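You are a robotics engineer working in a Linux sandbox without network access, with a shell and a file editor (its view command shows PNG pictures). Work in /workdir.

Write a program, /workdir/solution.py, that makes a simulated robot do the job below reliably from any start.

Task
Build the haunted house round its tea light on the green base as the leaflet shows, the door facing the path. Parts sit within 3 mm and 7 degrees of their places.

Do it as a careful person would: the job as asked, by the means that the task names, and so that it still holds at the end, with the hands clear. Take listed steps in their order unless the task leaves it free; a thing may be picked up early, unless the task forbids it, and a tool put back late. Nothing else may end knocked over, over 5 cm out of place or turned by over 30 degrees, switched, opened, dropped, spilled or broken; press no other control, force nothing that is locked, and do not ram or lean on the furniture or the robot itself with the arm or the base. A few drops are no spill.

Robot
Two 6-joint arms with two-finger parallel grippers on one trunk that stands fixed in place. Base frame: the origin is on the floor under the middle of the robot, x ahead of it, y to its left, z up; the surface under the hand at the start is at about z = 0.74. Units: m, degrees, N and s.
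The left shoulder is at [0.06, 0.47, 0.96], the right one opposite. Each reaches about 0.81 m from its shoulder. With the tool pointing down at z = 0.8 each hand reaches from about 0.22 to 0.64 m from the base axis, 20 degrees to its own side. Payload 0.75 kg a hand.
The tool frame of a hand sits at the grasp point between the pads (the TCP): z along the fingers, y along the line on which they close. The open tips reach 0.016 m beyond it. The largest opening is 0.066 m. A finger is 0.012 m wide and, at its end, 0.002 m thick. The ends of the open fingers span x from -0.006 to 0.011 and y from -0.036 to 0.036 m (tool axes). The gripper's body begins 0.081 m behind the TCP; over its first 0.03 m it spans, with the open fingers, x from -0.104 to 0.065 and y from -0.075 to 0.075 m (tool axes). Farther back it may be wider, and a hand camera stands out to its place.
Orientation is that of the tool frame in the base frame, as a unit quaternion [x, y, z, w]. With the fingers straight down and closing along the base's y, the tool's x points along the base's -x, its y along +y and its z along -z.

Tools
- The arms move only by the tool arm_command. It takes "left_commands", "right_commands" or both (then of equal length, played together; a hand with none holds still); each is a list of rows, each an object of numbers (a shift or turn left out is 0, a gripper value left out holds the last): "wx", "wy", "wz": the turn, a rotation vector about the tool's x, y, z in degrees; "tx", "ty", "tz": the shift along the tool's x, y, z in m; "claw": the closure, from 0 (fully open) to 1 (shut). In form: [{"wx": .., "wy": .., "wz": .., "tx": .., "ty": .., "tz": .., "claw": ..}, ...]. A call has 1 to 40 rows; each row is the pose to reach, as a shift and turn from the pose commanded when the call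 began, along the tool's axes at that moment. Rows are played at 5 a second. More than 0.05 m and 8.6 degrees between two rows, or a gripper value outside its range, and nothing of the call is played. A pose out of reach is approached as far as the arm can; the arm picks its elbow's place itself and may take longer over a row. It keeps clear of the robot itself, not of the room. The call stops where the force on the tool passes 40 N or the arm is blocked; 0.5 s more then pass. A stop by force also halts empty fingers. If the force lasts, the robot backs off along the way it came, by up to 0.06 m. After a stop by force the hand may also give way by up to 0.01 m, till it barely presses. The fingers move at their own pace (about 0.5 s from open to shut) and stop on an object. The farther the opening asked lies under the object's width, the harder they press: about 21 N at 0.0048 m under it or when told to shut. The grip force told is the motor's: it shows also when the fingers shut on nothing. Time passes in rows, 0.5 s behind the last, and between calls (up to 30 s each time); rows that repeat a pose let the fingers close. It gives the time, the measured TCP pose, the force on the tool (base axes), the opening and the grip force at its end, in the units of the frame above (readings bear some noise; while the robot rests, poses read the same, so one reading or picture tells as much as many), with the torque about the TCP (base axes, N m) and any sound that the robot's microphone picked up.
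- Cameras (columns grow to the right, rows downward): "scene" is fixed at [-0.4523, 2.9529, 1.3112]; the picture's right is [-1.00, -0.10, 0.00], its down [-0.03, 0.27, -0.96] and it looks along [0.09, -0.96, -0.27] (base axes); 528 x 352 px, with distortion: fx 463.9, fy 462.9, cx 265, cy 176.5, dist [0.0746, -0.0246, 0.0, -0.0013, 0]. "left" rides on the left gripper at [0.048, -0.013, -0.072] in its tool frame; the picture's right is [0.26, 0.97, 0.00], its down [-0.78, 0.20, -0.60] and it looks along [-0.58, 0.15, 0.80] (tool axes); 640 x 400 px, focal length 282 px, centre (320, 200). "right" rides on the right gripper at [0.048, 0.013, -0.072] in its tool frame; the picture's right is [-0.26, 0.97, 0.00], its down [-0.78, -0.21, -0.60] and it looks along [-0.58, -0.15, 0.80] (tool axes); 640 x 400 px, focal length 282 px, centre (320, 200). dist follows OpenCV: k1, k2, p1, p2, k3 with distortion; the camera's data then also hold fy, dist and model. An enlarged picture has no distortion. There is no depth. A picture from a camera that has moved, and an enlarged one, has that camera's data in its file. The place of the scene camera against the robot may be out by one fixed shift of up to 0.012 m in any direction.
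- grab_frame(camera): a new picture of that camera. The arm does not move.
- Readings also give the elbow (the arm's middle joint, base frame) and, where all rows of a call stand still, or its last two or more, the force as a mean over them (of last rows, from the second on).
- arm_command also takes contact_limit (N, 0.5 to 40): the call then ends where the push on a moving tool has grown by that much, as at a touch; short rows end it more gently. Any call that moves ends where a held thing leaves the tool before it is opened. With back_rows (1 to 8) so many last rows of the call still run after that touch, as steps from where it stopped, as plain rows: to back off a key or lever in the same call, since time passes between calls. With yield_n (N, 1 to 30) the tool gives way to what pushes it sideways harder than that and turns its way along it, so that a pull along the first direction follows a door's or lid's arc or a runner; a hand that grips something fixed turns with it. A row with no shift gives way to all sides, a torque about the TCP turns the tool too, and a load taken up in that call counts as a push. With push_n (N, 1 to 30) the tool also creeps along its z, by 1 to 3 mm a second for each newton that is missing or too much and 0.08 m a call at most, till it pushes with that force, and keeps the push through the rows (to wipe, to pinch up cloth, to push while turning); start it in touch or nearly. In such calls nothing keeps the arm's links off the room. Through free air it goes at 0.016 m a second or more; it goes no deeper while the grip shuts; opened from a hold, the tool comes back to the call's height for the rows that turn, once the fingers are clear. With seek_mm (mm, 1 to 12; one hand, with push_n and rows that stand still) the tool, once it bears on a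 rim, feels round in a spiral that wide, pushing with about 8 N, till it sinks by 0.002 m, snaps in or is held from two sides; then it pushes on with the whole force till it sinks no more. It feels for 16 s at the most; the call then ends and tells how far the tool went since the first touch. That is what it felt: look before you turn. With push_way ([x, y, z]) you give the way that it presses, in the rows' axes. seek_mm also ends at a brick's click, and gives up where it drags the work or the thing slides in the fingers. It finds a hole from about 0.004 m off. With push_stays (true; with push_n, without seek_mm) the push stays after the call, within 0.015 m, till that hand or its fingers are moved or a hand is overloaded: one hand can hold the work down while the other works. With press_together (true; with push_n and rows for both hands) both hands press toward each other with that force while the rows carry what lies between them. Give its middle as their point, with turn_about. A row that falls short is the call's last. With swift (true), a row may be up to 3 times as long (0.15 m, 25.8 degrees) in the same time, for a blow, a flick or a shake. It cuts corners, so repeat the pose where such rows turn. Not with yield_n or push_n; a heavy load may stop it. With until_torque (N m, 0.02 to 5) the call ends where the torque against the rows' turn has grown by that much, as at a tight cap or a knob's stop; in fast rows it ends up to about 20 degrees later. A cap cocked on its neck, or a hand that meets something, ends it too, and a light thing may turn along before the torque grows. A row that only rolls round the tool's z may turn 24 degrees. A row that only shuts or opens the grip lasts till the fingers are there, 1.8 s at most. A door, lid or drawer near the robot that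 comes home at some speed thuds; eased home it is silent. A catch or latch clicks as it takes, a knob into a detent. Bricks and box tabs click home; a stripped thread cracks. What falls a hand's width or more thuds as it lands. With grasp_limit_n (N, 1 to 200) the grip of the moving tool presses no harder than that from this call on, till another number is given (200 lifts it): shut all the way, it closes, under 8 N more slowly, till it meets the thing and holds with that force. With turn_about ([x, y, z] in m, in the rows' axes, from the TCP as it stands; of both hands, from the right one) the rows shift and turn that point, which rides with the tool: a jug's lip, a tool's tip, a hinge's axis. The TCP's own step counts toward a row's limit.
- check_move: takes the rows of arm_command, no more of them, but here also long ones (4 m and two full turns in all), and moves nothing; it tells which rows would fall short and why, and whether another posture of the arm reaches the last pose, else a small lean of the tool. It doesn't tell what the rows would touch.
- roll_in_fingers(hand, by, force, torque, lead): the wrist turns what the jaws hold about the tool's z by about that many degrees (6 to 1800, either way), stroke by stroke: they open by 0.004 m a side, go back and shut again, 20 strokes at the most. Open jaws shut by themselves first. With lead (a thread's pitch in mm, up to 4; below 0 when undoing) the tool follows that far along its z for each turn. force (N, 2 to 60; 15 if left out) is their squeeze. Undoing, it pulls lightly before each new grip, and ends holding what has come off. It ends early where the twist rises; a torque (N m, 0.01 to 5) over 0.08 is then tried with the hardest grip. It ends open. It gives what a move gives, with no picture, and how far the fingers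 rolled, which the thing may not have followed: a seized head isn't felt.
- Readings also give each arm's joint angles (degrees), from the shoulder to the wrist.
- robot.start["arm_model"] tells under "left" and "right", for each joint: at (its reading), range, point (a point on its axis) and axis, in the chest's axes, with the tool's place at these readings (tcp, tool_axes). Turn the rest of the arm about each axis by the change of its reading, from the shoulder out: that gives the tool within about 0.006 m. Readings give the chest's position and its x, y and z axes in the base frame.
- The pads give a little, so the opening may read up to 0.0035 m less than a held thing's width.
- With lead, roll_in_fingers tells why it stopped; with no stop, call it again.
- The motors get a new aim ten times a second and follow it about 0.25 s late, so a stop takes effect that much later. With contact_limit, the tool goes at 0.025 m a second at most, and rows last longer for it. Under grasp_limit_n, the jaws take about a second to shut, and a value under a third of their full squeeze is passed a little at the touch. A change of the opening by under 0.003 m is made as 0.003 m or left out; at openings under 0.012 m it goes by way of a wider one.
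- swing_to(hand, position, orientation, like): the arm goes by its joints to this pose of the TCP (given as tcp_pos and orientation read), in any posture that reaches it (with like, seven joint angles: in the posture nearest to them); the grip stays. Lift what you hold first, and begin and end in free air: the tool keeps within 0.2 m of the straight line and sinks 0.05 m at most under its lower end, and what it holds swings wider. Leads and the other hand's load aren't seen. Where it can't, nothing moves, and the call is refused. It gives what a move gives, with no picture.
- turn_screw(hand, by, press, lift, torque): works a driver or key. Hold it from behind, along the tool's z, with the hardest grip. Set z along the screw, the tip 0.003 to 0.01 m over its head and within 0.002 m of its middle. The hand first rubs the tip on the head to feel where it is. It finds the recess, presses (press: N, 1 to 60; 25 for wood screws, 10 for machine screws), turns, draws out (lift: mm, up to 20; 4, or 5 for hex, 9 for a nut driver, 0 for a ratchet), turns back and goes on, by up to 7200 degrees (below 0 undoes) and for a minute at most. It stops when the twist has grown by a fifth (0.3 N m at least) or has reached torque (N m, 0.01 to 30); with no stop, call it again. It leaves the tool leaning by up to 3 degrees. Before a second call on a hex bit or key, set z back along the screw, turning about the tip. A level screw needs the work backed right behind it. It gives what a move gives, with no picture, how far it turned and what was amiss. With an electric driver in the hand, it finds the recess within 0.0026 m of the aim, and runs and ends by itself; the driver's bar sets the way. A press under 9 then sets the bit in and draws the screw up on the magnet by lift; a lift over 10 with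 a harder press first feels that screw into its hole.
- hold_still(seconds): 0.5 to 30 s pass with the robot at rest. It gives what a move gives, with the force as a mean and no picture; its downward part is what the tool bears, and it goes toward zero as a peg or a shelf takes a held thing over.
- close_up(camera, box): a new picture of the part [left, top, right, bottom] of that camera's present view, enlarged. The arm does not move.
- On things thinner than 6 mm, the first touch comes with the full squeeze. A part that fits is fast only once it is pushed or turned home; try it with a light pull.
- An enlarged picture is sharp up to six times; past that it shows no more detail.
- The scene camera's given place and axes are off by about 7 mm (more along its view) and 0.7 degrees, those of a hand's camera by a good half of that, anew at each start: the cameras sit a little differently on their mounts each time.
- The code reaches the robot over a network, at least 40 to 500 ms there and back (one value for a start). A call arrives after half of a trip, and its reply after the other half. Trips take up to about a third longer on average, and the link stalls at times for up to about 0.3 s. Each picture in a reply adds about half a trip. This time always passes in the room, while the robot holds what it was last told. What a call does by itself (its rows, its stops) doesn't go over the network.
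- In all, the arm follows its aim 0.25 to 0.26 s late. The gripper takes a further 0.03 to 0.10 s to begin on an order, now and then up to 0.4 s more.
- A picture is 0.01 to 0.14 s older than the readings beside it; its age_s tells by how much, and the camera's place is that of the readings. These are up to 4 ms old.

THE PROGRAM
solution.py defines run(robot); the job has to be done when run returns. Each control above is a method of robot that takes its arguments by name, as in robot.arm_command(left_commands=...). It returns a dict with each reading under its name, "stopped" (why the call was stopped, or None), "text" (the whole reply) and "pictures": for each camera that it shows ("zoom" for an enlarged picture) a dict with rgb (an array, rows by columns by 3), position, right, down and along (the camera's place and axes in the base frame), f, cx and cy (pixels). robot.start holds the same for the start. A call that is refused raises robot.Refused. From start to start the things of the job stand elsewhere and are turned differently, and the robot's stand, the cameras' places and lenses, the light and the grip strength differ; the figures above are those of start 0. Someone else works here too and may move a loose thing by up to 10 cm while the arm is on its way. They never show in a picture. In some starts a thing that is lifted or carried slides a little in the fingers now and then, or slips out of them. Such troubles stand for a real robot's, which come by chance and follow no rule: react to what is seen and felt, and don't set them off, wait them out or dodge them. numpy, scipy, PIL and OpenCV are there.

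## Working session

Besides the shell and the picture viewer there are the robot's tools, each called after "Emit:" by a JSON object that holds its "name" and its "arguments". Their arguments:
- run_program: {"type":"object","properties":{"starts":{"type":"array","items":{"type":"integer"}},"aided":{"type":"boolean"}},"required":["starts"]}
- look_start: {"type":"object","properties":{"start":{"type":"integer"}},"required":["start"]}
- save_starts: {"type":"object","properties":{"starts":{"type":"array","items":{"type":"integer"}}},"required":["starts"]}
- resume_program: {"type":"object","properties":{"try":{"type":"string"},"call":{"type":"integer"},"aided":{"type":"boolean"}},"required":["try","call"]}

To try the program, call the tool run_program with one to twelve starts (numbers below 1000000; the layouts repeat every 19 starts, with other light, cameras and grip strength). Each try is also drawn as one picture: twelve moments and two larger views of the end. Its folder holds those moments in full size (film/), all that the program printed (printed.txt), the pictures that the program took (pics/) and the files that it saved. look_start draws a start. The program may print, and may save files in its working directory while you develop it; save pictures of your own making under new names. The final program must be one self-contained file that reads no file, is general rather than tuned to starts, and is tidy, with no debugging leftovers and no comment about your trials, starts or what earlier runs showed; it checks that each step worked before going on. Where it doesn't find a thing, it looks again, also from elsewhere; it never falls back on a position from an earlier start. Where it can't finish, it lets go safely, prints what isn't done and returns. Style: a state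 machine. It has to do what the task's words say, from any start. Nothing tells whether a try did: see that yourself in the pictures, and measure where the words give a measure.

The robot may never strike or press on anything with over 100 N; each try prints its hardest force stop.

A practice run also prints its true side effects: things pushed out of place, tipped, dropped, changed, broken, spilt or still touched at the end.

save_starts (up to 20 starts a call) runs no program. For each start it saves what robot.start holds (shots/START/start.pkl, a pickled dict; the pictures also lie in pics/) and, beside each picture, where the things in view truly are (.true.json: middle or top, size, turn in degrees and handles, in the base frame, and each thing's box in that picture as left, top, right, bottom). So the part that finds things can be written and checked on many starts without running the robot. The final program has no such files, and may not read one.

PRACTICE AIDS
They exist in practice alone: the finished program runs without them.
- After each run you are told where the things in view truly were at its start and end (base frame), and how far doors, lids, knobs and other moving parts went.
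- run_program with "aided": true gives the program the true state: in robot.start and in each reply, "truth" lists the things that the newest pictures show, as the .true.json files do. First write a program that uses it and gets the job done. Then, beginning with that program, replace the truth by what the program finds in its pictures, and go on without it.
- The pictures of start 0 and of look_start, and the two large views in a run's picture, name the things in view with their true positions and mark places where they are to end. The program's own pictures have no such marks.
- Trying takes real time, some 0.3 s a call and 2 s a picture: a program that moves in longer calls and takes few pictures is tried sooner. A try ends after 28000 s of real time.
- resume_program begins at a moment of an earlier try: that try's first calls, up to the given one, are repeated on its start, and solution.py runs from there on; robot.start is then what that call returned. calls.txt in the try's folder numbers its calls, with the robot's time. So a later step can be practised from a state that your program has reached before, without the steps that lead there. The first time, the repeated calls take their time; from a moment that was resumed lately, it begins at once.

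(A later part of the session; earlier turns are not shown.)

```bash
cd /workdir; cat src/f_arm.py | sed -n '/^class Arm/,$p'; cat src/h_plan.py
```

```text
class Arm:
    """One arm. Its frames are true ones, but `aim`, the commanded one, is as the robot reckons."""

    # How far each joint stays beyond its aim while its angle rises and while it falls.
    LAG = np.radians([[-0.14, 0.35, -0.05, -0.15, -0.21, -0.16], [0.14, 2.4, 0.75, 0.15, 0.21, 0.16]])
    READ = [0, 1, 3, 4, 5, 6]
    berth = 0.03                                # room to be left round it

    def __init__(self, robot, side, calibration):
        self.robot, self.side, self.calibration, self.plain = robot, side, calibration, Chain(side)
        self.signs = np.array([-1, 1, 1, -1, 1, -1]) if side == 'left' else np.ones(6)
        self.note(robot.start)
        self.aim = self.plain.tool(self.q)
        self.usual = self.lag = self.LAG        # this arm's lag on the whole, and in its present posture
        self.skews = np.zeros((0, 8))
        self.opening, self.white = self.width, np.float32([185, 175, 165])
        self.load, self.doubt = None, 0.0       # what it holds, and how far that may be from where it seems

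    def note(self, reply):
        side = self.side
        read = frame(Rotation.from_quat(reply[side + '_orientation']).as_matrix(), reply[side + '_tcp_pos'])
        self.q = self.plain.sharpen(np.radians(reply[side + '_joint angles'])[self.READ] * self.signs, read)
        self.width, self.borne = reply[side + '_width'], reply[side + '_contact_force'][2]

    @property
    def chain(self):
        return self.calibration.chains[self.side]

    @property
    def pose(self):
        return self.chain.tool(self.q)

    @property
    def shape(self):
        return self.shape_at(self.q)

    def shape_at(self, q):
        tool, points, _ = self.chain.links(q)
        return arm_shape(apply(inv(tool), points[2])).join(finger_shape(self.opening), np.eye(4))

    def balls(self):
        """Balls round the hand and what it holds, in the tool's frame."""
        if not self.load:
            return np.unique(np.r_[hand_balls(self.opening), hand_balls(WIDEST)], axis=0)
        held = self.load.kind.balls
        return np.r_[hand_balls(self.opening), np.c_[apply(self.load.place, held[:, :3]), held[:, 3] + self.doubt]]

    def swing(self, posture):
        """Goes by the joints, which also makes the commanded pose a known one."""
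        q, like = posture - self.usual.mean(0), np.zeros(7)
        self.aim, self.lag = self.plain.tool(q), self.usual
        like[self.READ] = np.degrees(q) * self.signs
        self.note(self.robot.swing_to(hand=self.side, position=self.aim[:3, 3].tolist(), like=like.tolist(),
                                      orientation=Rotation.from_matrix(self.aim[:3, :3]).as_quat().tolist()))

    def play(self, aims, opening=None):
        """Commands these poses in turn; an opening of 0 grips, and leaves the fingers as they stop."""
        for first in range(0, len(aims), 40):
            part = aims[first:first + 40]
            values = (untwist(inv(self.aim) @ part) / np.r_[1, 1, 1, DEG, DEG, DEG]).round(7).tolist()
            rows = [dict(zip(('tx', 'ty', 'tz', 'wx', 'wy', 'wz'), v)) for v in values]
            if opening is not None:
                rows = [dict(row, claw=float(np.clip(1 - opening / WIDEST, 0, 1))) for row in rows]
            reply = self.robot.arm_command(**{self.side + '_commands': rows})
            self.note(reply)
            self.aim = part[-1]
            if opening is not None:
                self.opening = opening or self.width + MM
            failed = reply['stopped'] or np.abs(self.q - self.plain.joints(self.aim)).max() > 8 * DEG
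            if failed or 'out of reach' in reply['text']:
                self.swing(self.q)
            if failed:
                raise Trouble(reply['stopped'] or 'the arm fell short')
            if self.load and not self.holds():
                raise Trouble(f'the {self.load.kind.name} has slipped out')
            if self.load and self.width < self.opening - 2 * MM:
                self.opening = self.width + MM

    def holds(self):
        return self.width > max(1.5 * MM, 0.5 * self.opening - MM)

    def grip(self, opening):
        self.play(self.aim[None], opening)

    def relax(self):
        """Aims where the arm is, so that it presses on nothing."""
        self.play(self.plain.tool(np.linspace(self.plain.joints(self.aim), self.q - self.lag.mean(0), 3)[1:]))

    def travel(self, route, pace=0.04, opening=None):
        """Goes through these postures, straight in the joints, aiming off by their lag, which it learns."""
        corners, q = [self.plain.joints(self.aim)], self.q
        for goal in route:
            leg, kept = goal - q, np.clip(q - corners[-1], *self.usual)
            lag = np.where(np.abs(leg) < 0.1 * DEG, kept, np.where(leg > 0, *self.usual))
            corners += [q - lag, goal - lag]
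            q = goal
        dense = np.concatenate([np.linspace(a, b, 30) for a, b in zip(corners, corners[1:])])
        frames = self.plain.tool(dense)
        moves = untwist(inv(frames[:-1]) @ frames[1:])
        gone = np.r_[0, np.cumsum(np.maximum(norm(moves[:, :3]) / pace, norm(moves[:, 3:]) / (3.3 * pace)) + 1e-9)]
        rows = np.arange(1, np.ceil(gone[-1]) + 3)
        speed = np.minimum(np.minimum(rows, rows[::-1]), 3)
        at = np.r_[np.cumsum(speed) / speed.sum(), 1] * gone[-1]
        self.lag = self.usual
        self.play(self.plain.tool(np.array([np.interp(at, gone, joint) for joint in dense.T]).T), opening)
        surprise = np.clip(self.q - q, -DEG, DEG) * [leg > DEG, leg < -DEG]
        self.usual = self.lag = np.sort(self.usual + 0.2 * surprise, 0)

    def glide(self, goal):
        """Goes slowly and straight to a tool frame close by."""
        here = self.pose
        self.travel(self.chain.joints(here @ twist(np.linspace(0, untwist(inv(here) @ goal), 5)[1:])), 0.012)

    def shift_for(self, tip, goal):
        """The shift of the aim that is likeliest to bring a point of the tool to the goal, given
        the joints' slack, and that the arm strays the more the farther its aim is shifted."""
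        best = goal - apply(self.pose, tip)
        aimed = self.plain.joints(shift(best) @ self.aim)
        tool, points, axes = self.plain.links(aimed)
        per_shift = np.linalg.solve(motion(shift(tool[:3, 3]), points, axes), np.eye(6)[:, :3]).T
        offset, near, heading = aimed - best @ per_shift, np.clip(self.q, *(aimed + self.lag)), rz(aimed[0]).T
        tool, points, axes = self.chain.links(near)
        at, astray = apply(tool, tip), unit([[1, 1, 1], [1, -1, -1], [-1, 1, -1], [-1, -1, 1]]) @ heading
        for spans, counts in (((7, 3, 26), (15, 5, 35)), ((0.8, 0.9, 1), (7, 7, 7))):
            ways = best + MM * grid(*[np.linspace(-a, a, n) for a, n in zip(spans, counts)]) @ heading
            strays = np.sqrt(0.3 * MM * np.minimum(norm(ways) + MM, 7 * MM))
            q = offset + (ways + strays[:, None] * astray[:, None]) @ per_shift
            miss = at + (np.clip(self.q, q + self.lag[0], q + self.lag[1]) - near) @ np.cross(axes, at - points) - goal
            best = ways[((miss ** 2).sum(-1).mean(0) + 0.005 * MM * norm(ways)).argmin()]
        return best

    def slide(self, tip, goal):
        """Brings a point of the tool to the goal without turning the aim, which is the arm's
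        quietest way to move, and learns the joints' lag on the way."""
        way, before = self.shift_for(tip, goal), self.q
        rows = int(max(norm(goal - apply(self.pose, tip)) / (5 * MM), norm(way) / 0.04)) + 1
        self.play(shift(np.linspace(0, way, rows + 1)[1:]) @ self.aim)
        lag, moved = self.q - self.plain.joints(self.aim), self.q - before
        self.lag = self.lag + np.where(np.abs(moved) > 0.08 * DEG, (lag - np.where(moved > 0, *self.lag)) / 2, 0)
        self.lag = self.lag + lag - np.clip(lag, *self.lag)

    def home_in(self, tip, goal, within):
        """Comes down to the goal in ever smaller steps, till the point is that close or is borne."""
        free = self.borne
        for tries in range(10):
            miss = apply(self.pose, tip) - goal
            if max(norm(miss[:2]), abs(miss[2]) / 1.4) < within * max(tries / 4, 1) or self.borne - free > 7:
                break
            self.slide(tip, drawn(frame(self.pose[:3, :3], goal), np.clip(0.4 * miss[2] - 2 * MM, 0, 10 * MM))[:3, 3])

    def lower(self, tip, goal, entry):
        """Lets a point of the tool down to the goal, in small steps near a rim that lies `entry`
        over it, and stops where something bears the tool. Tells the height that is left."""
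        miss, free, urge, leeway = apply(self.pose, tip) - goal, self.borne, 0.0, 0.8 * MM
        for _ in range(30):
            over = miss[2] - entry
            inside = over < -2 * MM
            caught = inside or over < -0.7 * MM and norm(miss[:2]) < 2 * MM
            if over > 2 * MM:
                free = self.borne
            bearable = 4 if not caught else 5.5 if miss[2] > 12 * MM else 9
            if miss[2] < 0.8 * MM or self.borne - free > bearable or urge > (6 if caught else 3) * MM:
                break
            step = min(miss[2], 15 * MM, -2 * over) if inside else max(1.3 * MM, 0.45 * over, over - 12 * MM)
            astray = norm(miss[:2]) > leeway and over > -0.5 * MM and over - step < 1.5 * MM
            if astray:
                step, leeway = max(over - 1.5 * MM, 0), leeway + 0.08 * MM
            self.slide(tip, goal + (miss[2] - step - urge * (not astray)) * UP)
            before, miss = miss, apply(self.pose, tip) - goal
            urge = 0.0 if before[2] - miss[2] > 0.4 * MM else urge + 0.8 * MM * (not astray)
        return miss[2]

    def feel(self):
        """Feels round for the slot on whose rim the held part stands, and pushes the part in."""
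        rows, down = [{'tz': 0.0}] * 2, (-self.pose[2, :3]).round(4).tolist()
        self.note(self.robot.arm_command(**{self.side + '_commands': rows}, push_n=8, seek_mm=3, push_way=down))
        self.swing(self.q)

    def view(self, q=None):
        return View(self.chain.tool(self.q if q is None else q), self.chain.mount, finger_shape(self.opening))

    def posture_in(self, data):
        """The posture in which a picture was taken, to which the arm may have crept. The camera's pose
        is given with steady offsets, on the tool and in the room, which are learnt and taken off."""
        u, _, vt = np.linalg.svd(np.c_[data['right'], data['down'], data['along']])
        read = self.plain.tool(self.q) @ self.plain.mount
        skew = untwist(inv(read) @ frame(u @ vt, data['position'])).reshape(2, 3).T
        self.skews = np.r_[self.skews, np.c_[np.eye(3), read[:3, :3].T, skew]]
        steady = self.skews[-3:, :6] @ np.linalg.lstsq(self.skews[:, :6], self.skews[:, 6:], rcond=0.01)[0]
        return self.plain.sharpen(self.q, read @ twist((skew - steady).T.ravel()) @ inv(self.plain.mount))

    def picture(self, points=None, border=0.0):
        """A new picture, enlarged to these points with a border round them."""
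        zoom, view = 1, self.view()
        if points is not None:
            uv = view.project(points)
            pad = border * view.scale(points.mean(0))
            low, high = np.clip([uv.min(0) - pad, uv.max(0) + pad], 0, view.size)
            zoom = min(*view.size / np.maximum(high - low, 1), 5, 3.3 / MM / view.scale(points.mean(0)))
        if zoom < 1.2:
            data = self.robot.grab_frame(camera=self.side)['pictures'][self.side]
        else:
            half = view.size / zoom / 2
            middle = np.clip((low + high) / 2, half, view.size - half)
            box = np.r_[middle - half, middle + half].round().astype(int).tolist()
            data = self.robot.close_up(camera=self.side, box=box)['pictures']['zoom']
        q = self.posture_in(data)
        picture = Picture(data, self.side, q, self.chain.tool(q), self.chain.mount, view.fingers, self.white)
        self.white = picture.white
        return picture
from g_room import *
#---
# ---------------------------------------------------------------- planning

SAFE = 0.022                                    # the least gap on a free way
EXCHANGE = 1.0                                  # the cost of passing a part from hand to hand
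RISES = np.array([[0], [0.02], [0.06]])         # heights at which a way in from above is checked


def strain(merit):
    """The cost of a merit, which is 1 at best and 0 at the limit of what can be done."""
    return np.where(merit > 0, (1 - np.minimum(merit, 1)) ** 2, np.inf)


def stretch(arm, tools, rises=RISES):
    """The cost for an arm of taking these tool frames and of rising from them."""
    merit = np.min([ease(arm.chain.joints(raised(tools, rise[0]))) for rise in rises], 0)
    return strain(merit) + 0.1 * (lean_of(tools @ frame(DOWN)) / (45 * DEG)) ** 2


class Move:
    """A way to bring a thing to a seat, or without one to the other hand; the thing's frame is
    to be turned by `turn` first."""

    def __init__(self, cost=np.inf, arm=None, thing=None, seat=None, turn=None, grip=None, width=0.0, slack=0.0):
        self.cost, self.arm, self.thing, self.seat = cost, arm, thing, seat
        self.turn, self.grip, self.width, self.opening = turn, grip, width, min(width + slack, WIDEST)

    @property
    def pick(self):
        return self.thing.pose @ self.turn @ self.grip

    def like(self, other):
        apart = untwist(inv(self.pick) @ other.pick)
        return self.arm is other.arm and norm(apart[:3]) < 8 * MM and norm(apart[3:]) < 25 * DEG

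    def __bool__(self):
        return bool(self.cost < np.inf)

    def __lt__(self, other):
        return self.cost < other.cost


class Planner:
    LOOSE, TIGHT = 11 * MM, 5 * MM              # how much wider than a thing the fingers open

    def __init__(self, room):
        self.room = room
        self.chance = np.random.default_rng(0)
        self.shunned = []                       # picks that have failed: arm, thing and tool frame

    def shun(self, move):
        self.shunned.append((move.arm, move.thing, move.pick))

    def aversion(self, thing, tools):
        """What it costs each arm to take the thing by these tool frames as it has tried in vain."""
        costs = np.zeros((2, *tools.shape[:-2]))
        for arm, other, pick in self.shunned:
            alike = (tools[..., :3, :3] * pick[:3, :3]).sum((-1, -2)) > 1 + 2 * np.cos(15 * DEG)
            costs[self.room.arms.index(arm)] += 0.25 * alike * (other is thing)
        return costs

    # ---- grips

    def tightness(self, tools, openings, bodies, held=None, wanted=True, rises=RISES):
        """The cost of the open hand's nearness to these bodies; the held one it may just miss."""
        cost = np.full(tools.shape[:-2], np.inf)
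        for opening in np.unique(openings):
            some = np.broadcast_to((openings == opening) & wanted, cost.shape)
            if some.any():
                balls = hand_balls(min(opening, WIDEST))
                distinct, which = np.unique(tools[some].round(5), axis=0, return_inverse=True)
< truncated lines 283-533 >
...p.radians(np.arange(-120, 121, 15))
        goals = grid(np.arange(0.28, 0.58, 0.02), np.arange(-0.1, 0.2, 0.02), yaws)
        ways = np.linspace(now, np.r_[[now], goals], 12, axis=1)
        ways = frame(rz(ways[..., 2]), ways * [1, 1, 0] + TABLE * UP)
        corners = level(rect(186, 146), 0) * MM
        rim = np.concatenate([np.linspace(a, b, 14, False) for a, b in zip(corners, np.roll(corners, 1, 0))])

        def gaps(chart):
            gap = room.read(chart, apply(ways, rim)).min(-1)
            return gap[:, -1], gap.min(1) >= np.minimum(0.014, gap[:, 0] - 2 * MM)

        others = [thing for thing in room.solids([room.base]) if thing.parent is None]
        loose = [thing for thing in others if len(thing.kind.grips)]
        gap, free = gaps(room.leeway([thing for thing in others if thing not in loose]))
        ways, gap = ways[free], gap[free]
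        blocked = np.array([~gaps(room.distances([thing]))[1] for thing in loose]).reshape(len(loose), len(ways))
        moved = untwist(inv(ways[:, 0]) @ ways[:, -1])
        effort = 2 * norm(moved[:, :3]) + 0.12 * norm(moved[:, 3:])
        effort += 0.3 * (effort > MM) + 0.3 * blocked.sum(0) + 0.3 * strain(gap / 0.035 + 0.01)
        effort += strain(room.read(room.leeway([]), ways[:, -1, :3, 3]) / 0.2 + 0.01)
        cost = effort + self.building_costs(ways[:, -1])
        while cost.min() < np.inf:
            k = cost.argmin()
            yield effort[k], ways[k], [thing for thing, row in zip(loose, blocked) if row[k]]
            apart = untwist(inv(ways[k, -1]) @ ways[:, -1])
            cost[(norm(apart[:, :3]) < 0.035) & (norm(apart[:, 3:]) < 20 * DEG)] = np.inf

    def slide_move(self, way):
        """The best hold on the base for sliding it through these poses."""
        room, tools = self.room, way[[0, 4, 8, -1], None] @ BASE.grips
        costs = np.array([stretch(arm, tools).max(0) for arm in room.arms]) + BASE.costs
        costs += self.aversion(room.base, tools[0])
        house = [thing for thing in room.stack(room.base) if thing is not room.base]
        for bodies, some in ((room.solids([room.base, *house]), tools), (house, tools[:1])):
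            costs += self.tightness(some, BASE.widths + self.TIGHT, bodies, None, costs.min(0) < np.inf).max(0)
        a, g = np.unravel_index(costs.argmin(), costs.shape)
        move = Move(costs[a, g], room.arms[a], room.base, Seat(BASE, None, way[-1]), np.eye(4), BASE.grips[g],
                    BASE.widths[g], self.TIGHT)
        move.way = way
        return move

    def slide_away(self, thing):
        """A move that slides the base away from a thing on the table, so that this can be picked up."""
        room = self.room
        if thing.corners[:, 2].min() < TABLE + 3 * MM:
            for _, way, blockers in itertools.islice(self.slides(), 60):
                with room.supposing():
                    room.base.put(way[-1])
                    freed = not blockers and next(self.liftings(thing), None)
                move = freed and self.slide_move(way)
                if move:
                    return move
        return Move()

    def rehearse(self, way, blockers):
        """The moves that clear this way and slide the base along it, and the cost of all from there on."""
        room, moves, cost = self.room, [], 0.0
        with room.supposing():
            for thing in blockers + [room.base] * (not np.allclose(way[0], way[-1])):
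                moves.append(self.slide_move(way) if thing is room.base else
                             self.move_aside(thing, [Thing(BASE, pose) for pose in way]))
                if moves[-1]:
                    thing.settle(moves[-1].seat)
            while all(moves) and room.steps_left():
                seats = room.steps_left()[0]
                move = self.hardest_move(seats)
                cost += min(move.cost, 3) ** 1.5
                (move.thing if move else room.spare(seats[0].kind)[0]).settle(move.seat if move else seats[0])
        return moves, cost + sum(move.cost for move in moves)

    def arrangement(self):
        """The moves that bring the base to the best site for building."""
        best, rehearsed = (np.inf, []), 0
        for effort, way, blockers in itertools.islice(self.slides(), 60):
            moves, cost = self.rehearse(way, blockers)
            best = min(best, (effort + cost, moves), key=lambda pair: pair[0])
            rehearsed += cost < np.inf
            if rehearsed >= np.clip(best[0] - 1.5, 1, 6):
                break
        return best[1]

    # ---- ways

    def way_up(self, arm, posture, gap=SAFE, least=0.0):
        """Postures straight up from this one, at least that far, till the arm is that clear."""
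        heights = np.arange(0, 0.2, 0.01)
        postures = arm.chain.joints(raised(arm.chain.tool(posture), heights))
        postures = postures[:max(np.cumprod(ease(postures) > min(ease(posture), 0) - 0.15).sum(), 1)]
        clearance, heights = self.room.clearance(arm, postures), heights[:len(postures)]
        enough = (clearance >= gap) & (heights >= least)
        return postures[:1 + (enough if enough.any() else clearance + 0.02 * heights).argmax()]

    def is_free(self, arm, corners, needed):
        """Whether the arm stays that clear on its way through these postures."""
        dense = np.concatenate([np.linspace(a, b, int(np.abs(b - a).max() / (2 * DEG)) + 2)
                                for a, b in zip(corners, corners[1:])])
        return all(self.room.clearance(arm, some).min() >= needed for some in (dense[::5], dense))

    def outlets(self, arm, posture, needed):
        """The posture, and those over it or nearer to the shoulder that are freely reached from it."""
        tool = arm.chain.tool(posture)
        inward = unit((SHOULDER[arm.side] - tool[:3, 3]) * [1, 1, 0])
        shifted = arm.chain.joints(shift(grid((0.03, 0.07, 0.13), (0, 0.05, 0.12)) @ [UP, inward]) @ tool)
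        lifted = posture + np.outer([-8, -16, -24], [0, DEG, 0, 0, 0, 0])
        return [posture] + [q for q in np.r_[shifted, lifted]
                            if ease(q) > min(ease(posture), 0.1) - 0.1 and self.is_free(arm, [posture, q], needed)]

    def route(self, arm, start, goal):
        """The postures through which a free way leads from start to goal, if there is one."""
        needed = min(SAFE, self.room.clearance(arm, np.array([start, goal])).min()) - 4 * MM
        if self.is_free(arm, [start, goal], needed):
            return [goal]
        routes = [[a, b] for a in self.outlets(arm, start, needed) for b in self.outlets(arm, goal, needed)]
        for k in self.chance.integers(len(routes), size=120):
            swerve = np.radians(self.chance.normal([0, -15, 10, 0, 0, 0], [20, 15, 25, 30, 25, 30]))
            via = np.mean(routes[k], 0) + swerve
            routes += [[routes[k][0], via, routes[k][1]]] * bool(ease(via) > 0.1)
        routes.sort(key=lambda vias: norm(np.diff([start, *vias, goal], axis=0) * [2, 2, 1.5, 1, 1, 0.5]).sum())
        return next((vias + [goal] for vias in routes if self.is_free(arm, vias, needed)), None)

    def low_route(self, arm, start, goal):
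        """A route on which a part that slips from the hand falls as little as can be, and onto open table."""
        room, held, step = self.room, arm.load, 0.022
        middle = held.place @ shift(held.shape.middle)
        first, last = (arm.chain.tool(np.array([start, goal])) @ middle)[:, :3, 3]
        count = int(max(norm(last - first) / step, np.abs(goal - start).max() / (10 * DEG))) + 2
        line = arm.chain.tool(np.linspace(start, goal, count))
        line[:, :3, 3] += np.linspace(first, last, count) * [1, 1, 0] - (line @ middle)[:, :3, 3]
        levels = np.arange(TABLE + 0.03, max(first[2], last[2], TABLE + 0.1) + 0.06, step) / step
        ends = [(0, 0, first[2] / step), (count - 1, 0, last[2] / step)]
        nodes = np.r_[ends, grid(range(count), range(-6, 7), levels)]
        tools = shift(step * nodes[:, 1:] @ [unit(np.cross(UP, last - first)), UP]) @ line[nodes[:, 0].astype(int)]
        postures = arm.chain.joints(tools)
        needed = min(SAFE, room.clearance(arm, postures[:2]).min()) - 4 * MM
        free = ease(postures) > min(*ease(postures[:2]), 0.15) - 0.05
        free[free] = room.clearance(arm, postures[free]) > needed
        nodes, postures, corners = nodes[free], postures[free], apply(tools[free] @ held.place, held.shape.corners)
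        at = corners.mean(1)
        leeway, apart = room.read(room.leeway([]), at), room.read(room.distances(room.solids([held])), at)
        harm = (corners[..., 2].min(1) - TABLE + 0.01) * (5 - 4 * np.minimum(leeway / 0.12, 1) + 1.5 * (apart < 0.03))
        a, b = cKDTree(nodes).query_pairs(1.8, output_type='ndarray').T
        length = norm(at[a] - at[b]) + 0.1 * np.abs(postures[a] - postures[b]).max(1) ** 2 + MM
        _, towards = dijkstra(csr_matrix((length * (harm[a] + harm[b]), (a, b)), (len(nodes),) * 2), False, 1, True)
        path = [0]
        while towards[path[-1]] >= 0:
            path.append(towards[path[-1]])
        route = postures[path]
        route[1:-1] = (route[:-2] + route[1:-1] + route[2:]) / 3
        return path[-1] == 1 and self.is_free(arm, route, needed - 8 * MM) and list(route[1:])

    def way(self, arm, goal):
        """The legs, each with its pace, up out of a tight place, over to the goal and down into it."""
        up, down = self.way_up(arm, arm.q), self.way_up(arm, goal)[::-1]
        near, far = (self.room.gaps(*arm.chain.body(q, arm.balls()), [self.room.other(arm)], False).min()
                     for q in (up[:1], np.r_[up, down]))
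        if far > min(near, 0.01) - 4 * MM:
            route = arm.load and self.low_route(arm, up[-1], down[0]) or self.route(arm, up[-1], down[0])
            return route and [(up[1:], 0.015), (route, 0.022 if arm.load else 0.04), (down[1:], 0.015)]
        return None

    def follow(self, arm, way):
        if not way:
            raise Trouble(f'the {arm.side} arm finds no free way')
        for postures, pace in way:
            if len(postures):
                arm.travel(postures, pace)

    def rise(self, arm, least=0.0):
        self.follow(arm, [(self.way_up(arm, arm.q, SAFE, least)[1:], 0.015)])

    def withdraw(self, arm):
        """Takes the open hand up and away; from under a thing it first draws back along its fingers."""
        balls = hand_balls(arm.opening)
        points = apply(raised(arm.pose, np.arange(1, 12) * 5 * MM), balls[:, :3])
        level_hand = lean_of(arm.pose @ frame(DOWN)) > 45 * DEG
        if level_hand and self.room.gaps(points, balls[:, 3], self.room.solids(), False).min() < 0:
            arm.glide(backed(arm.pose, 0.04))
        self.rise(arm, 0.02)

    def go(self, arm, goal):
        """Takes the arm to a posture; if it must, the other arm makes room first."""
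        if np.abs(goal - arm.q).max() > 0.5 * DEG:
            way, other = self.way(arm, goal), self.room.other(arm)
            if not way:
                self.follow(other, self.way(other, aside(other)))
            self.follow(arm, way or self.way(arm, goal))

    # ---- lookouts

    def lookout(self, arm, points, distances, without=(), worker=None, used=()):
        """How well these points can be seen at best, and the posture for it. It shuns the eye
        points `used` and the other arm's postures `worker`, the last of which may block the view
        and is best not seen edge-on, as by that hand's own camera."""
        room, other, middle = self.room, self.room.other(arm), points.mean(0)
        postures = np.r_[[arm.q], arm.chain.lookouts(middle, distances, (25, 38, 52, 68))]
        effort = 0.1 * np.abs(postures - arm.q).max(1) + 0.1 * (np.arange(len(postures)) > 0)
        tried = np.unique(np.r_[np.argsort(effort)[:80], self.chance.permutation(len(postures))[:240]])
        clear = room.clearance(arm, postures[tried]) > np.where(tried > 0, SAFE + 0.01, SAFE - 0.01)
        blocker = other.shape, other.pose
        if worker is not None:
            theirs, their_radii = other.chain.body(worker, hand_balls(WIDEST)[:20])
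            mine, my_radii = arm.chain.body(postures[tried], hand_balls(WIDEST)[[0, 5, 10, 12, 15, 16, 17, 20, 21]])
            apart = cdist(mine.reshape(-1, 3), theirs.reshape(-1, 3)) - np.tile(their_radii, len(worker))
            clear &= (apart.min(1).reshape(len(tried), -1) - my_radii).min(1) > 0.11
            blocker = other.shape_at(worker[-1]), other.chain.tool(worker[-1])
        best = -np.inf, None
        for k in sorted(tried[clear], key=lambda k: effort[k]):
            view = arm.view(postures[k])
            bonus = -effort[k] - 2 * max(norm(view.eye - middle) - distances[1], 0)
            bonus -= sum(max(1 - norm(view.eye - eye) / 0.18, 0) for eye in used)
            if worker is not None:
                bonus -= 0.7 * max(0.5 - abs(unit(view.eye - middle) @ blocker[1][:3, 1]), 0)
            if 1 + bonus > best[0]:
                view = view.among(room.solids(without))
                view.blockers.append(blocker)
                best = max(best, (view.sees(points).mean() + bonus, postures[k]), key=lambda pair: pair[0])
        return best

    def watch(self, move, used=()):
        """Takes the idle arm out of the other's way, to where it sees the seat."""
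        arm, idle = move.arm, self.room.other(move.arm)
        if not move.seat:
            return self.go(idle, aside(idle))
        ends = arm.chain.joints(raised(np.array([move.pick, move.seat.pose @ move.grip]), np.array([[0.1], [0.02]])))
        worker = np.r_[np.linspace(*ends[0], 6), ends[1]]
        points = Thing(move.thing.kind, raised(move.seat.pose, move.seat.entry)).points(24)
        points[::2] += 0.03 * UP
        _, posture = self.lookout(idle, points, (0.3, 0.38, 0.46), [move.thing], worker, used)
        return self.go(idle, aside(idle) if posture is None else posture)

    def hover(self, move):
        """The posture over a pick from which the hand's own camera sees the thing best."""
        arm, points = move.arm, move.thing.points()
        starts = arm.chain.joints(move.pick @ shift(np.outer([0, -0.025, -0.05], UP)))
        postures = [self.way_up(arm, q, least=0.02)[-1] for k, q in enumerate(starts) if k == 0 or ease(q) > 0]
        return max(postures, key=lambda q: round(arm.view(q).sees(points).mean(), 1))


def overviews(arm):
    """Postures high over the table's near edge from which an arm sees its half of the table."""
    eyes = np.array([(0.16, 0.4, 0.42), (0.32, 0.5, 0.42), (0.42, 0.42, 0.39), (0.26, 0.2, 0.36), (0.18, 0.12, 0.42)])
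    aims = np.array([(0.42, 0.36, 0), (0.32, 0.43, 0), (0.5, 0.08, 0), (0.68, 0.1, 0.05), (0.42, 0.04, 0)])
    return arm.chain.looking(*(points * [1, OUTWARD[arm.side], 1] + TABLE * UP for points in (eyes, aims)))


def aside(arm):
    """A posture in which an arm is out of the other's way."""
    return overviews(arm)[0]
```

View /workdir/runs/041_start194/film.png

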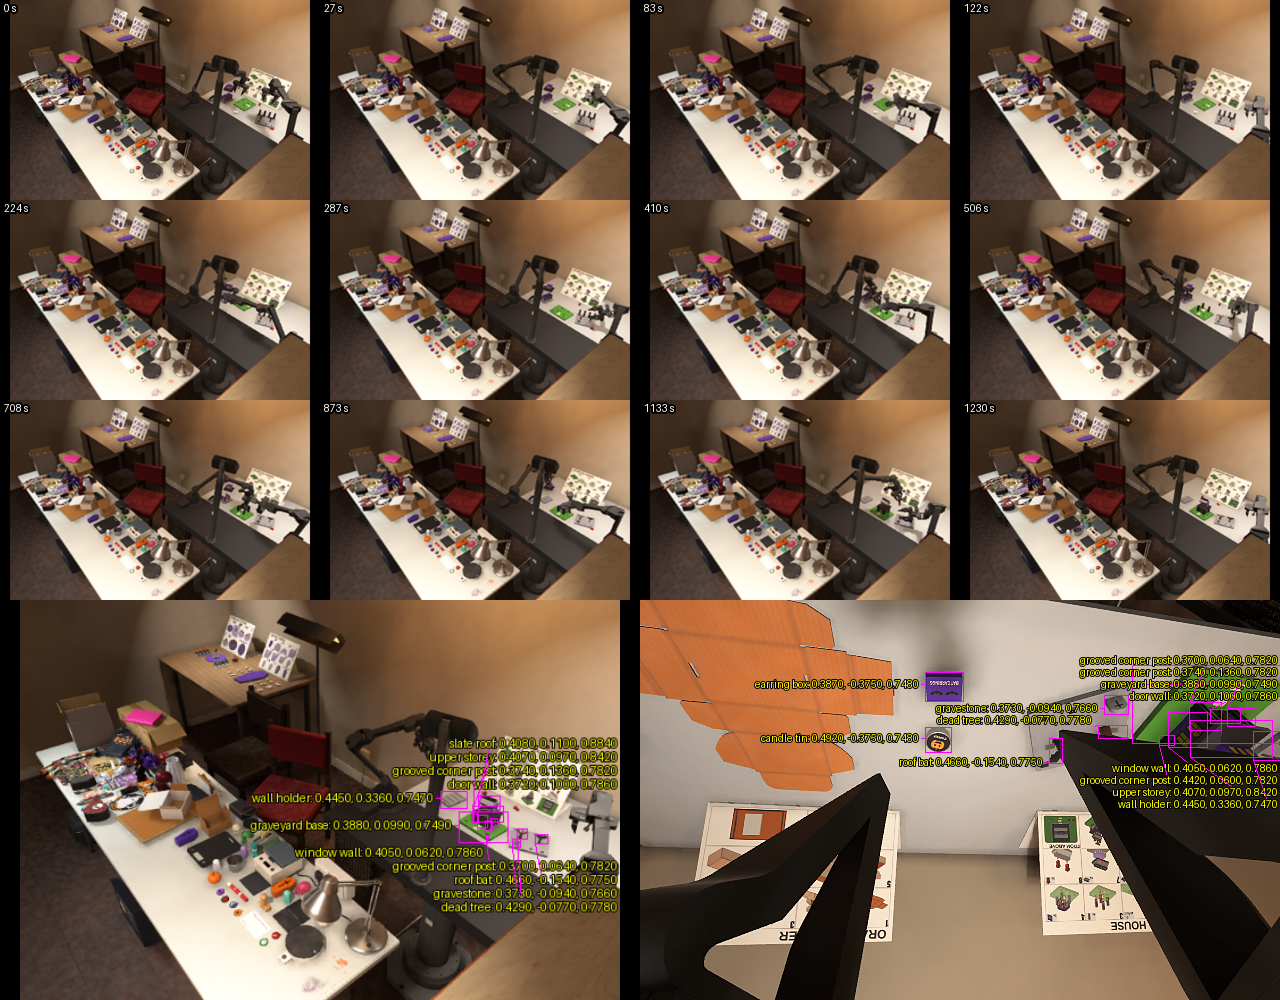

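```bash
cd /workdir; sed -n '/# ---- grips/,/def slides/p' src/h_plan.py; sed -n '/def body/,/^    def /p' src/c_body.py; grep -n -A14 "^def arm_shape\|^def hand_balls" src/c_body.py
```

```text
    # ---- grips

    def tightness(self, tools, openings, bodies, held=None, wanted=True, rises=RISES):
        """The cost of the open hand's nearness to these bodies; the held one it may just miss."""
        cost = np.full(tools.shape[:-2], np.inf)
        for opening in np.unique(openings):
            some = np.broadcast_to((openings == opening) & wanted, cost.shape)
            if some.any():
                balls = hand_balls(min(opening, WIDEST))
                distinct, which = np.unique(tools[some].round(5), axis=0, return_inverse=True)
                way = np.r_[drawn(distinct, rises[:2, 0]), raised(drawn(distinct, 0.02), rises[2:] - 0.02)]
                points = apply(way, balls[:, :3])
                merit = self.room.gaps(points, balls[:, 3], bodies, True, 6 * MM) / (6 * MM)
                if held:
                    merit = np.minimum(merit, self.room.gaps(points, balls[:, 3], [held], False, 1.5 * MM) / (1.5 * MM))
                cost[some] = strain(merit.min(0))[which.ravel()]
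        return cost

    def picks(self, thing, slack, without=()):
        """A thing's like turns, the grips for each, as deep as there is room for the fingertips, and what
        they cost each arm. A square thing that stands free may be taken askew: the pads square it up."""
        kind, bodies = thing.kind, self.room.solids([thing, *without])
        skews = np.radians([0, -22, 22, 45] if len(kind.turns) == 4 and thing.upright and not thing.parent else [0])
        turns = (frame(rz(skews))[:, None] @ kind.turns).reshape(-1, 4, 4)
        tools, openings = thing.pose @ turns[:, None] @ kind.grips, np.minimum(kind.widths + slack, WIDEST)
        costs = np.array([stretch(arm, tools) for arm in self.room.arms]) + kind.costs + self.aversion(thing, tools)
        costs += 1.8 * np.abs(skews).repeat(len(kind.turns))[:, None]
        some, lifts = costs.min(0) < np.inf, np.arange(0, 8.6, 0.85) * MM
        options = drawn(tools[some], lifts)
        tips = apply(options, fingertips(np.broadcast_to(openings, some.shape)[some]))
        lift = (self.room.gaps(tips, np.zeros(4), bodies, True, 2 * MM).T - 0.01 * lifts).argmax(1)
        tools[some] = options[lift, np.arange(len(lift))]
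        costs[:, some] += strain(1 - lifts[lift] / (10 * MM))
        costs += self.tightness(tools, openings, bodies, thing, some)
        return thing, slack, turns, inv(thing.pose @ turns)[:, None] @ tools, costs + 0.4 * (slack < self.LOOSE)

    def liftings(self, thing):
        """Yields the moves that merely pick a thing up, the easiest first."""
        arms, widths = self.room.arms, thing.kind.widths
        for _, slack, turns, grips, costs in (self.picks(thing, slack) for slack in (self.LOOSE, self.TIGHT)):
            for a, k, g in zip(*np.unravel_index(np.argsort(costs, None)[:(costs < np.inf).sum()], costs.shape)):
                yield Move(costs[a, k, g], arms[a], thing, None, turns[k], grips[k, g], widths[g], slack)

    def seating(self, thing, seat, slack):
        """What it costs each arm to set a thing into this seat by each grip."""
        kind, bodies = seat.kind, self.room.solids([thing])
        tools = above(seat.pose @ kind.grips, TABLE + 2 * MM)
        costs = np.array([stretch(arm, tools, np.r_[RISES, [[seat.entry + 0.04]]]) for arm in self.room.arms])
        return costs + self.tightness(tools, kind.widths + slack, bodies, Thing(kind, seat.pose), costs.min(0) < np.inf)

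    def best_move(self, picks, seat):
        """The best way to fill the seat by one of these picks."""
        arms, widths, best = self.room.arms, seat.kind.widths, Move()
        for thing, slack, turns, grips, costs in picks:
            if costs.min() < best.cost:
                costs = costs + self.seating(thing, seat, slack)[:, None]
                a, k, g = np.unravel_index(costs.argmin(), costs.shape)
                best = min(best, Move(costs[a, k, g], arms[a], thing, seat, turns[k], grips[k, g], widths[g], slack))
        return best

    def direct_moves(self, seats, things=None):
        """The best move for each of these seats."""
        moves = [Move()] * len(seats)
        for slack in (self.LOOSE, self.TIGHT):
            for kind in dict.fromkeys(seat.kind for seat, move in zip(seats, moves) if move.cost > 0.7):
                picks = [self.picks(thing, slack) for thing in things or self.room.spare(kind)]
                moves = [min(move, self.best_move(picks, seat)) if seat.kind is kind else move
                         for seat, move in zip(seats, moves)]
        return moves

    def hardest_move(self, seats):
        """The direct move for that one of the seats which is hardest to fill."""
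        return max(filter(None, self.direct_moves(seats)), default=Move())

    def next_move(self, seats):
        """The move that fills one of these seats; a part that has fallen over comes first."""
        for thing in sorted(self.room.parts_for(seats), key=lambda thing: thing.upright):
            fitting = [seat for seat in seats if seat.kind is thing.kind]
            move = self.hardest_move(seats) if thing.upright else min(self.direct_moves(fitting, [thing]))
            if move.cost > 2 * EXCHANGE:
                move = min(move, self.relay(thing, fitting))
            if move:
                break
        return move

    def clearings(self, thing, kept_free=()):
        """Points of bare table that have room for a thing, well away from these others."""
        room, cells, found = self.room, self.room.cells, []
        leeway = np.minimum(room.leeway(room.solids([thing])), room.distances(kept_free) - 0.02)
        free = leeway.ravel() - thing.shape.radius
        for side in SIDES:
            awkward = np.abs(norm(cells[:, :2] - SHOULDER[side][:2]) - 0.42)
            score = 4 * np.minimum(free, 0.04) - np.maximum(awkward, 0.05) - 0.15 * norm(cells - thing.pose[:3, 3])
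            score[free < 0.01] = -np.inf
            for _ in range(2):
                if score.max() > -np.inf:
                    found.append(cells[score.argmax()])
                    score[norm(cells - found[-1]) < 0.08] = -np.inf
        return found

    def move_aside(self, thing, kept_free):
        """The move that sets a thing down, as it stands or lies, out of the way of these others."""
        rests = frame(rz(np.radians([0, -30, 30]))) @ grounded(thing.shape, thing.pose[:3, :3])
        seats = [Seat(thing.kind, None, shift(at) @ rest) for at in self.clearings(thing, kept_free) for rest in rests]
        return min(self.direct_moves(seats, [thing]), default=Move())

    def freeing_move(self, seats):
        """Any move that picks up a part for these seats, or else one that takes away what keeps the hands from it."""
        room = self.room
        loose = [thing for thing in room.things
                 if thing in room.spare(thing.kind) and thing.kind not in (LEAFLET, *PLATES)]
        for thing in room.parts_for(seats):
            near = [other for other in loose if norm((other.pose - thing.pose)[:3, 3]) < 0.15]
            moves = (self.move_aside(other, [thing, room.base]) for other in near
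                     if self.picks(thing, self.TIGHT, [other])[-1].min() < np.inf)
            move = next(self.liftings(thing), None) or min(moves, default=None) or self.slide_away(thing)
            if move:
                return move
        return Move()

    def over_clearing(self, arm):
        """A posture in which the hand points down over open table, with room for its load however that hangs."""
        spots = raised(shift(np.array(self.clearings(arm.load) or [arm.pose[:3, 3]])), 2 * arm.load.shape.radius + 0.03)
        tools = spots[:, None] @ frame(rz(np.radians(np.arange(0, 360, 30))) @ DOWN)
        postures = arm.chain.joints(tools)
        costs = stretch(arm, tools, [[0], [-2 * arm.load.shape.radius]]) + 0.1 * np.abs(postures - arm.q).max(-1)
        if costs.min() == np.inf:
            raise Trouble('no open table is in reach')
        return postures[np.unravel_index(costs.argmin(), costs.shape)]

    def stops(self, thing):
        """Seats for setting a held part down: in its holder, or on the table, if need be as it is held."""
        room, kind = self.room, thing.kind
        rests = kind.rests + [grounded(kind.shape, thing.pose[:3, :3])]
        return [slot for slot in room.empty(room.slots) if slot.kind is kind] + [
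            Seat(kind, None, frame(rz(yaw), at) @ rest)
            for at in self.clearings(thing) for rest in rests for yaw in np.radians(np.arange(0, 360, 45))]

    def onward(self, arm, seats):
        """The best way to bring what the arm holds to one of these seats."""
        thing, best = arm.load, Move()
        grips = inv(thing.place @ thing.kind.turns)
        for seat, slack in itertools.product(seats, (self.LOOSE, self.TIGHT)):
            balls = hand_balls(min(arm.opening + slack, WIDEST))
            tools = raised(seat.pose @ grips, np.r_[RISES, [[seat.entry + 0.04]]])
            gaps = self.room.gaps(apply(tools, balls[:, :3]), balls[:, 3], self.room.solids([thing]))
            costs = strain(ease(arm.chain.joints(tools)).min(0) + 0.05) + strain(gaps.min(0) / (6 * MM) + 0.4)
            costs += 0.3 * (np.arange(len(grips)) > 0) + 0.4 * (slack < self.LOOSE)
            k = costs.argmin()
            best = min(best, Move(costs[k], arm, thing, seat, thing.kind.turns[k], grips[k], arm.opening, slack))
        return best

    # ---- from hand to hand

    def meeting(self, kind, grip, width):
        """What each grip on a thing costs while another hand holds it by this one; either hand
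        must be able to draw back till it is free."""
        aloft = shift(2 * UP)
        thing, fingers, palm = Thing(kind, aloft @ inv(grip)), finger_shape(width + self.TIGHT), arm_shape(-0.3 * UP)
        tools = thing.pose @ kind.turns[:, None] @ kind.grips
        hand = [Body(fingers, aloft, 2 * MM), Body(palm, aloft, 15 * MM)]
        costs = 0.15 * (1 + tools[..., 2, 2])
        costs += self.tightness(tools, kind.widths + self.LOOSE, hand, thing, rises=RISES[:1])
        for theirs, mine in ((aloft, backed(tools)), (backed(aloft), tools)):
            hand = [Body(shape, theirs, Arm.berth + SAFE) for shape in (finger_shape(WIDEST), palm)]
            costs += self.tightness(mine, WIDEST, hand, None, costs < np.inf, RISES[:1])
        return costs

    def prospects(self, thing, seats):
        """What it costs each arm from each grip on to get the thing into one of the seats, if need
        be by passing it on once."""
        kind = thing.kind
        direct = np.min([self.seating(thing, seat, self.LOOSE) for seat in seats], 0)
        costs = direct.copy()
        for a, own in enumerate(direct + kind.costs):
            for g in np.argsort(own)[:24:4]:
                passed = own[g] + 2 * EXCHANGE + self.meeting(kind, kind.grips[g], kind.widths[g]).min(0)
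                costs[1 - a] = np.minimum(costs[1 - a], passed)
        return costs + kind.costs

    def offerings(self, arm, thing):
        """Postures between the arms in which this one may hold a thing out, and their costs."""
        places = (0.3, 0.39, 0.48), np.arange(-0.2, 0.21, 0.1), (0.13, 0.19, 0.26)
        angles = (20, 45, 70, 95), (-50, -25, 0, 25, 50), range(0, 360, 30)
        x, y, z, tilt, bearing, roll = grid(*places, *map(np.radians, angles)).T
        bearing += np.arctan2(y - SHOULDER[arm.side][1], x - SHOULDER[arm.side][0])
        tools = frame(rz(bearing) @ ry(np.pi - tilt) @ rz(roll), np.c_[x, y, TABLE + z])
        postures = arm.chain.joints(tools)
        costs = strain(np.minimum(ease(postures), ease(arm.chain.joints(backed(tools)))) - 0.2) + 2 * z
        some = self.chance.permutation(np.flatnonzero(costs < np.inf))[:2500]
        balls = np.r_[hand_balls(WIDEST)[:18], [(0, 0, 0, 1.5 * thing.shape.radius)]]
        some = some[self.room.gaps(*arm.chain.body(postures[some], balls), self.room.solids([thing])) > SAFE]
        return postures[some], costs[some]

    def exchange(self, giver, thing, grip, width, prospects, offerings):
        """The best move by which the other arm takes over a thing that is held by this grip."""
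        room, kind, taker = self.room, thing.kind, self.room.other(giver)
        costs = prospects[room.arms.index(taker)] + self.meeting(kind, grip, width) + EXCHANGE
        turns, grips = np.unravel_index(np.argsort(costs, None)[:40], costs.shape)
        postures, efforts = offerings
        tools = giver.chain.tool(postures)[:, None] @ inv(grip) @ kind.turns[turns] @ kind.grips[grips]
        reaches = taker.chain.joints(np.array([tools, backed(tools)]))
        costs = costs[turns, grips] + efforts[:, None] + strain(ease(reaches).min(0) - 0.2)
        costs += self.aversion(thing, tools)[room.arms.index(taker)]
        for p, n in zip(*np.unravel_index(np.argsort(costs, None)[:600:3], costs.shape)):
            points, radii = taker.chain.body(reaches[:, p, n], hand_balls(WIDEST)[:18])
            if costs[p, n] < np.inf and room.gaps(points, radii, room.solids([thing])).min() > SAFE + 0.01:
                other = Body(giver.shape_at(postures[p]), giver.chain.tool(postures[p]), 0)
                if (room.gaps(points, radii, [other]) > [0.012, giver.berth + SAFE]).all():
                    turn, g = kind.turns[turns[n]], grips[n]
                    move = Move(costs[p, n], taker, thing, None, turn, kind.grips[g], kind.widths[g], self.LOOSE)
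                    move.offer = postures[p]
                    return move
        return Move()

    def relay(self, thing, seats):
        """The best pick of a thing from which it can reach one of the seats by way of the other hand."""
        best, tried, prospects = Move(), [], self.prospects(thing, seats)
        offerings = {arm: self.offerings(arm, thing) for arm in self.room.arms}
        for move in self.liftings(thing):
            if len(tried) < 12 and move.cost + 1.5 * EXCHANGE < best.cost and not any(map(move.like, tried)):
                tried.append(move)
                move.cost += self.exchange(move.arm, thing, move.grip, move.width, prospects, offerings[move.arm]).cost
                best = min(best, move)
        return best

    def handing_over(self, arm, seats):
        """The best move by which the other arm takes over what this one holds, for one of these seats."""
        thing, prospects = arm.load, self.prospects(arm.load, seats)
        return self.exchange(arm, thing, inv(thing.place), arm.opening, prospects, self.offerings(arm, thing))

    # ---- the building site

    def building_costs(self, sites):
        """About how hard it would be to finish the house with the base at each of these sites."""
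        room, total = self.room, np.zeros(len(sites))
        house, frames = [room.base], {BASE: np.eye(4)}
        for step in room.steps:
            taken, built = [thing for thing in room.things if thing.kind in frames], list(house)
            for seat in step:
                frames[seat.kind] = frames[seat.support.kind] @ seat.spot
                house.append(Thing(seat.kind, room.base.pose @ frames[seat.kind]))
            picks = {kind: np.array([self.picks(thing, self.LOOSE, taken)[-1].min(1) for thing in room.spare(kind)])
                     for kind in {seat.kind for seat in step}}
            for seat in room.empty(step):
                kind, place = seat.kind, frames[seat.support.kind] @ seat.spot
                part = Thing(kind, room.base.pose @ place)
                costs = picks[kind] + self.tightness(part.pose @ kind.grips, kind.widths + self.LOOSE, built, part)
                best = np.full((len(costs), len(sites)), 3.0)
                for a, arm in enumerate(room.arms):
                    some = costs[:, a].min(0) < 2
                    reach = stretch(arm, sites[:, None] @ (place @ kind.grips[some]), RISES[::2])
                    best = np.minimum(best, (costs[:, a][:, None, some] + reach).min(-1, initial=3))
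                total += (best ** 1.5).mean(0)
        return total

    def slides(self):
    def body(self, q, balls):
        """Where a hand's balls and those of its forearm are in these postures, and their radii."""
        tool, points, axes = self.links(q)
        back = np.arange(1, 5)[:, None] * 0.06
        fore = points[..., None, 3, :] - back * axes[..., None, 3, :]
        return np.concatenate([apply(tool, balls[:, :3]), fore], -2), np.r_[balls[:, 3], [0.045] * len(back)]

    def looking(self, eye, point, roll=0.0):
130:def arm_shape(elbow):
131-    """A hand without its fingers, and its forearm, in the tool's frame."""
132-    shape = Shape()
133-    blocks = (rect(50, 156), -72, -120), (rect(182, 66, -17), -68, -128), (rect(90, 90), -120, -240)
134-    for outline, front, back in blocks:
135-        shape.lump(level(outline, front), level(outline, back))
136-    cube = grid(*[(-35, 35)] * 3)
137-    return shape.lump(cube - UP * HAND / MM, cube + elbow / MM)
138-
139-
140-@functools.lru_cache
141:def hand_balls(opening):
142-    """Balls (x, y, z, radius) in the tool's frame that cover a hand with its two cameras."""
143-    balls = [(0, y, -96, 24) for y in np.linspace(-55, 55, 6)]
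144-    balls += [(x, y, -101, 26) for x in (-35, -60, -82) for y in (-10, 10)]
145-    balls += [(56, -14, -84, 19), (56, 14, -84, 19), (30, 0, -96, 22), *[(0, 0, z, 42) for z in (-130, -165, -200)]]
146-    for z in (16.4, 11, 5, -2, -10, -19, -29, -40, -52, -66):
147-        a, b, t = (np.interp(-z, -FINGER[:, 0], FINGER[:, k]) for k in (1, 2, 3))
148-        r = min(t / 2, 6)
149-        for x, y in grid(np.linspace(a + r / 2, b - r / 2, 3), np.unique([r, t - r])):
150-            balls += [(x, k * (opening / MM / 2 + y), min(z, 16.4 - r), r) for k in (-1, 1)]
151-    return np.array(balls) * MM
```

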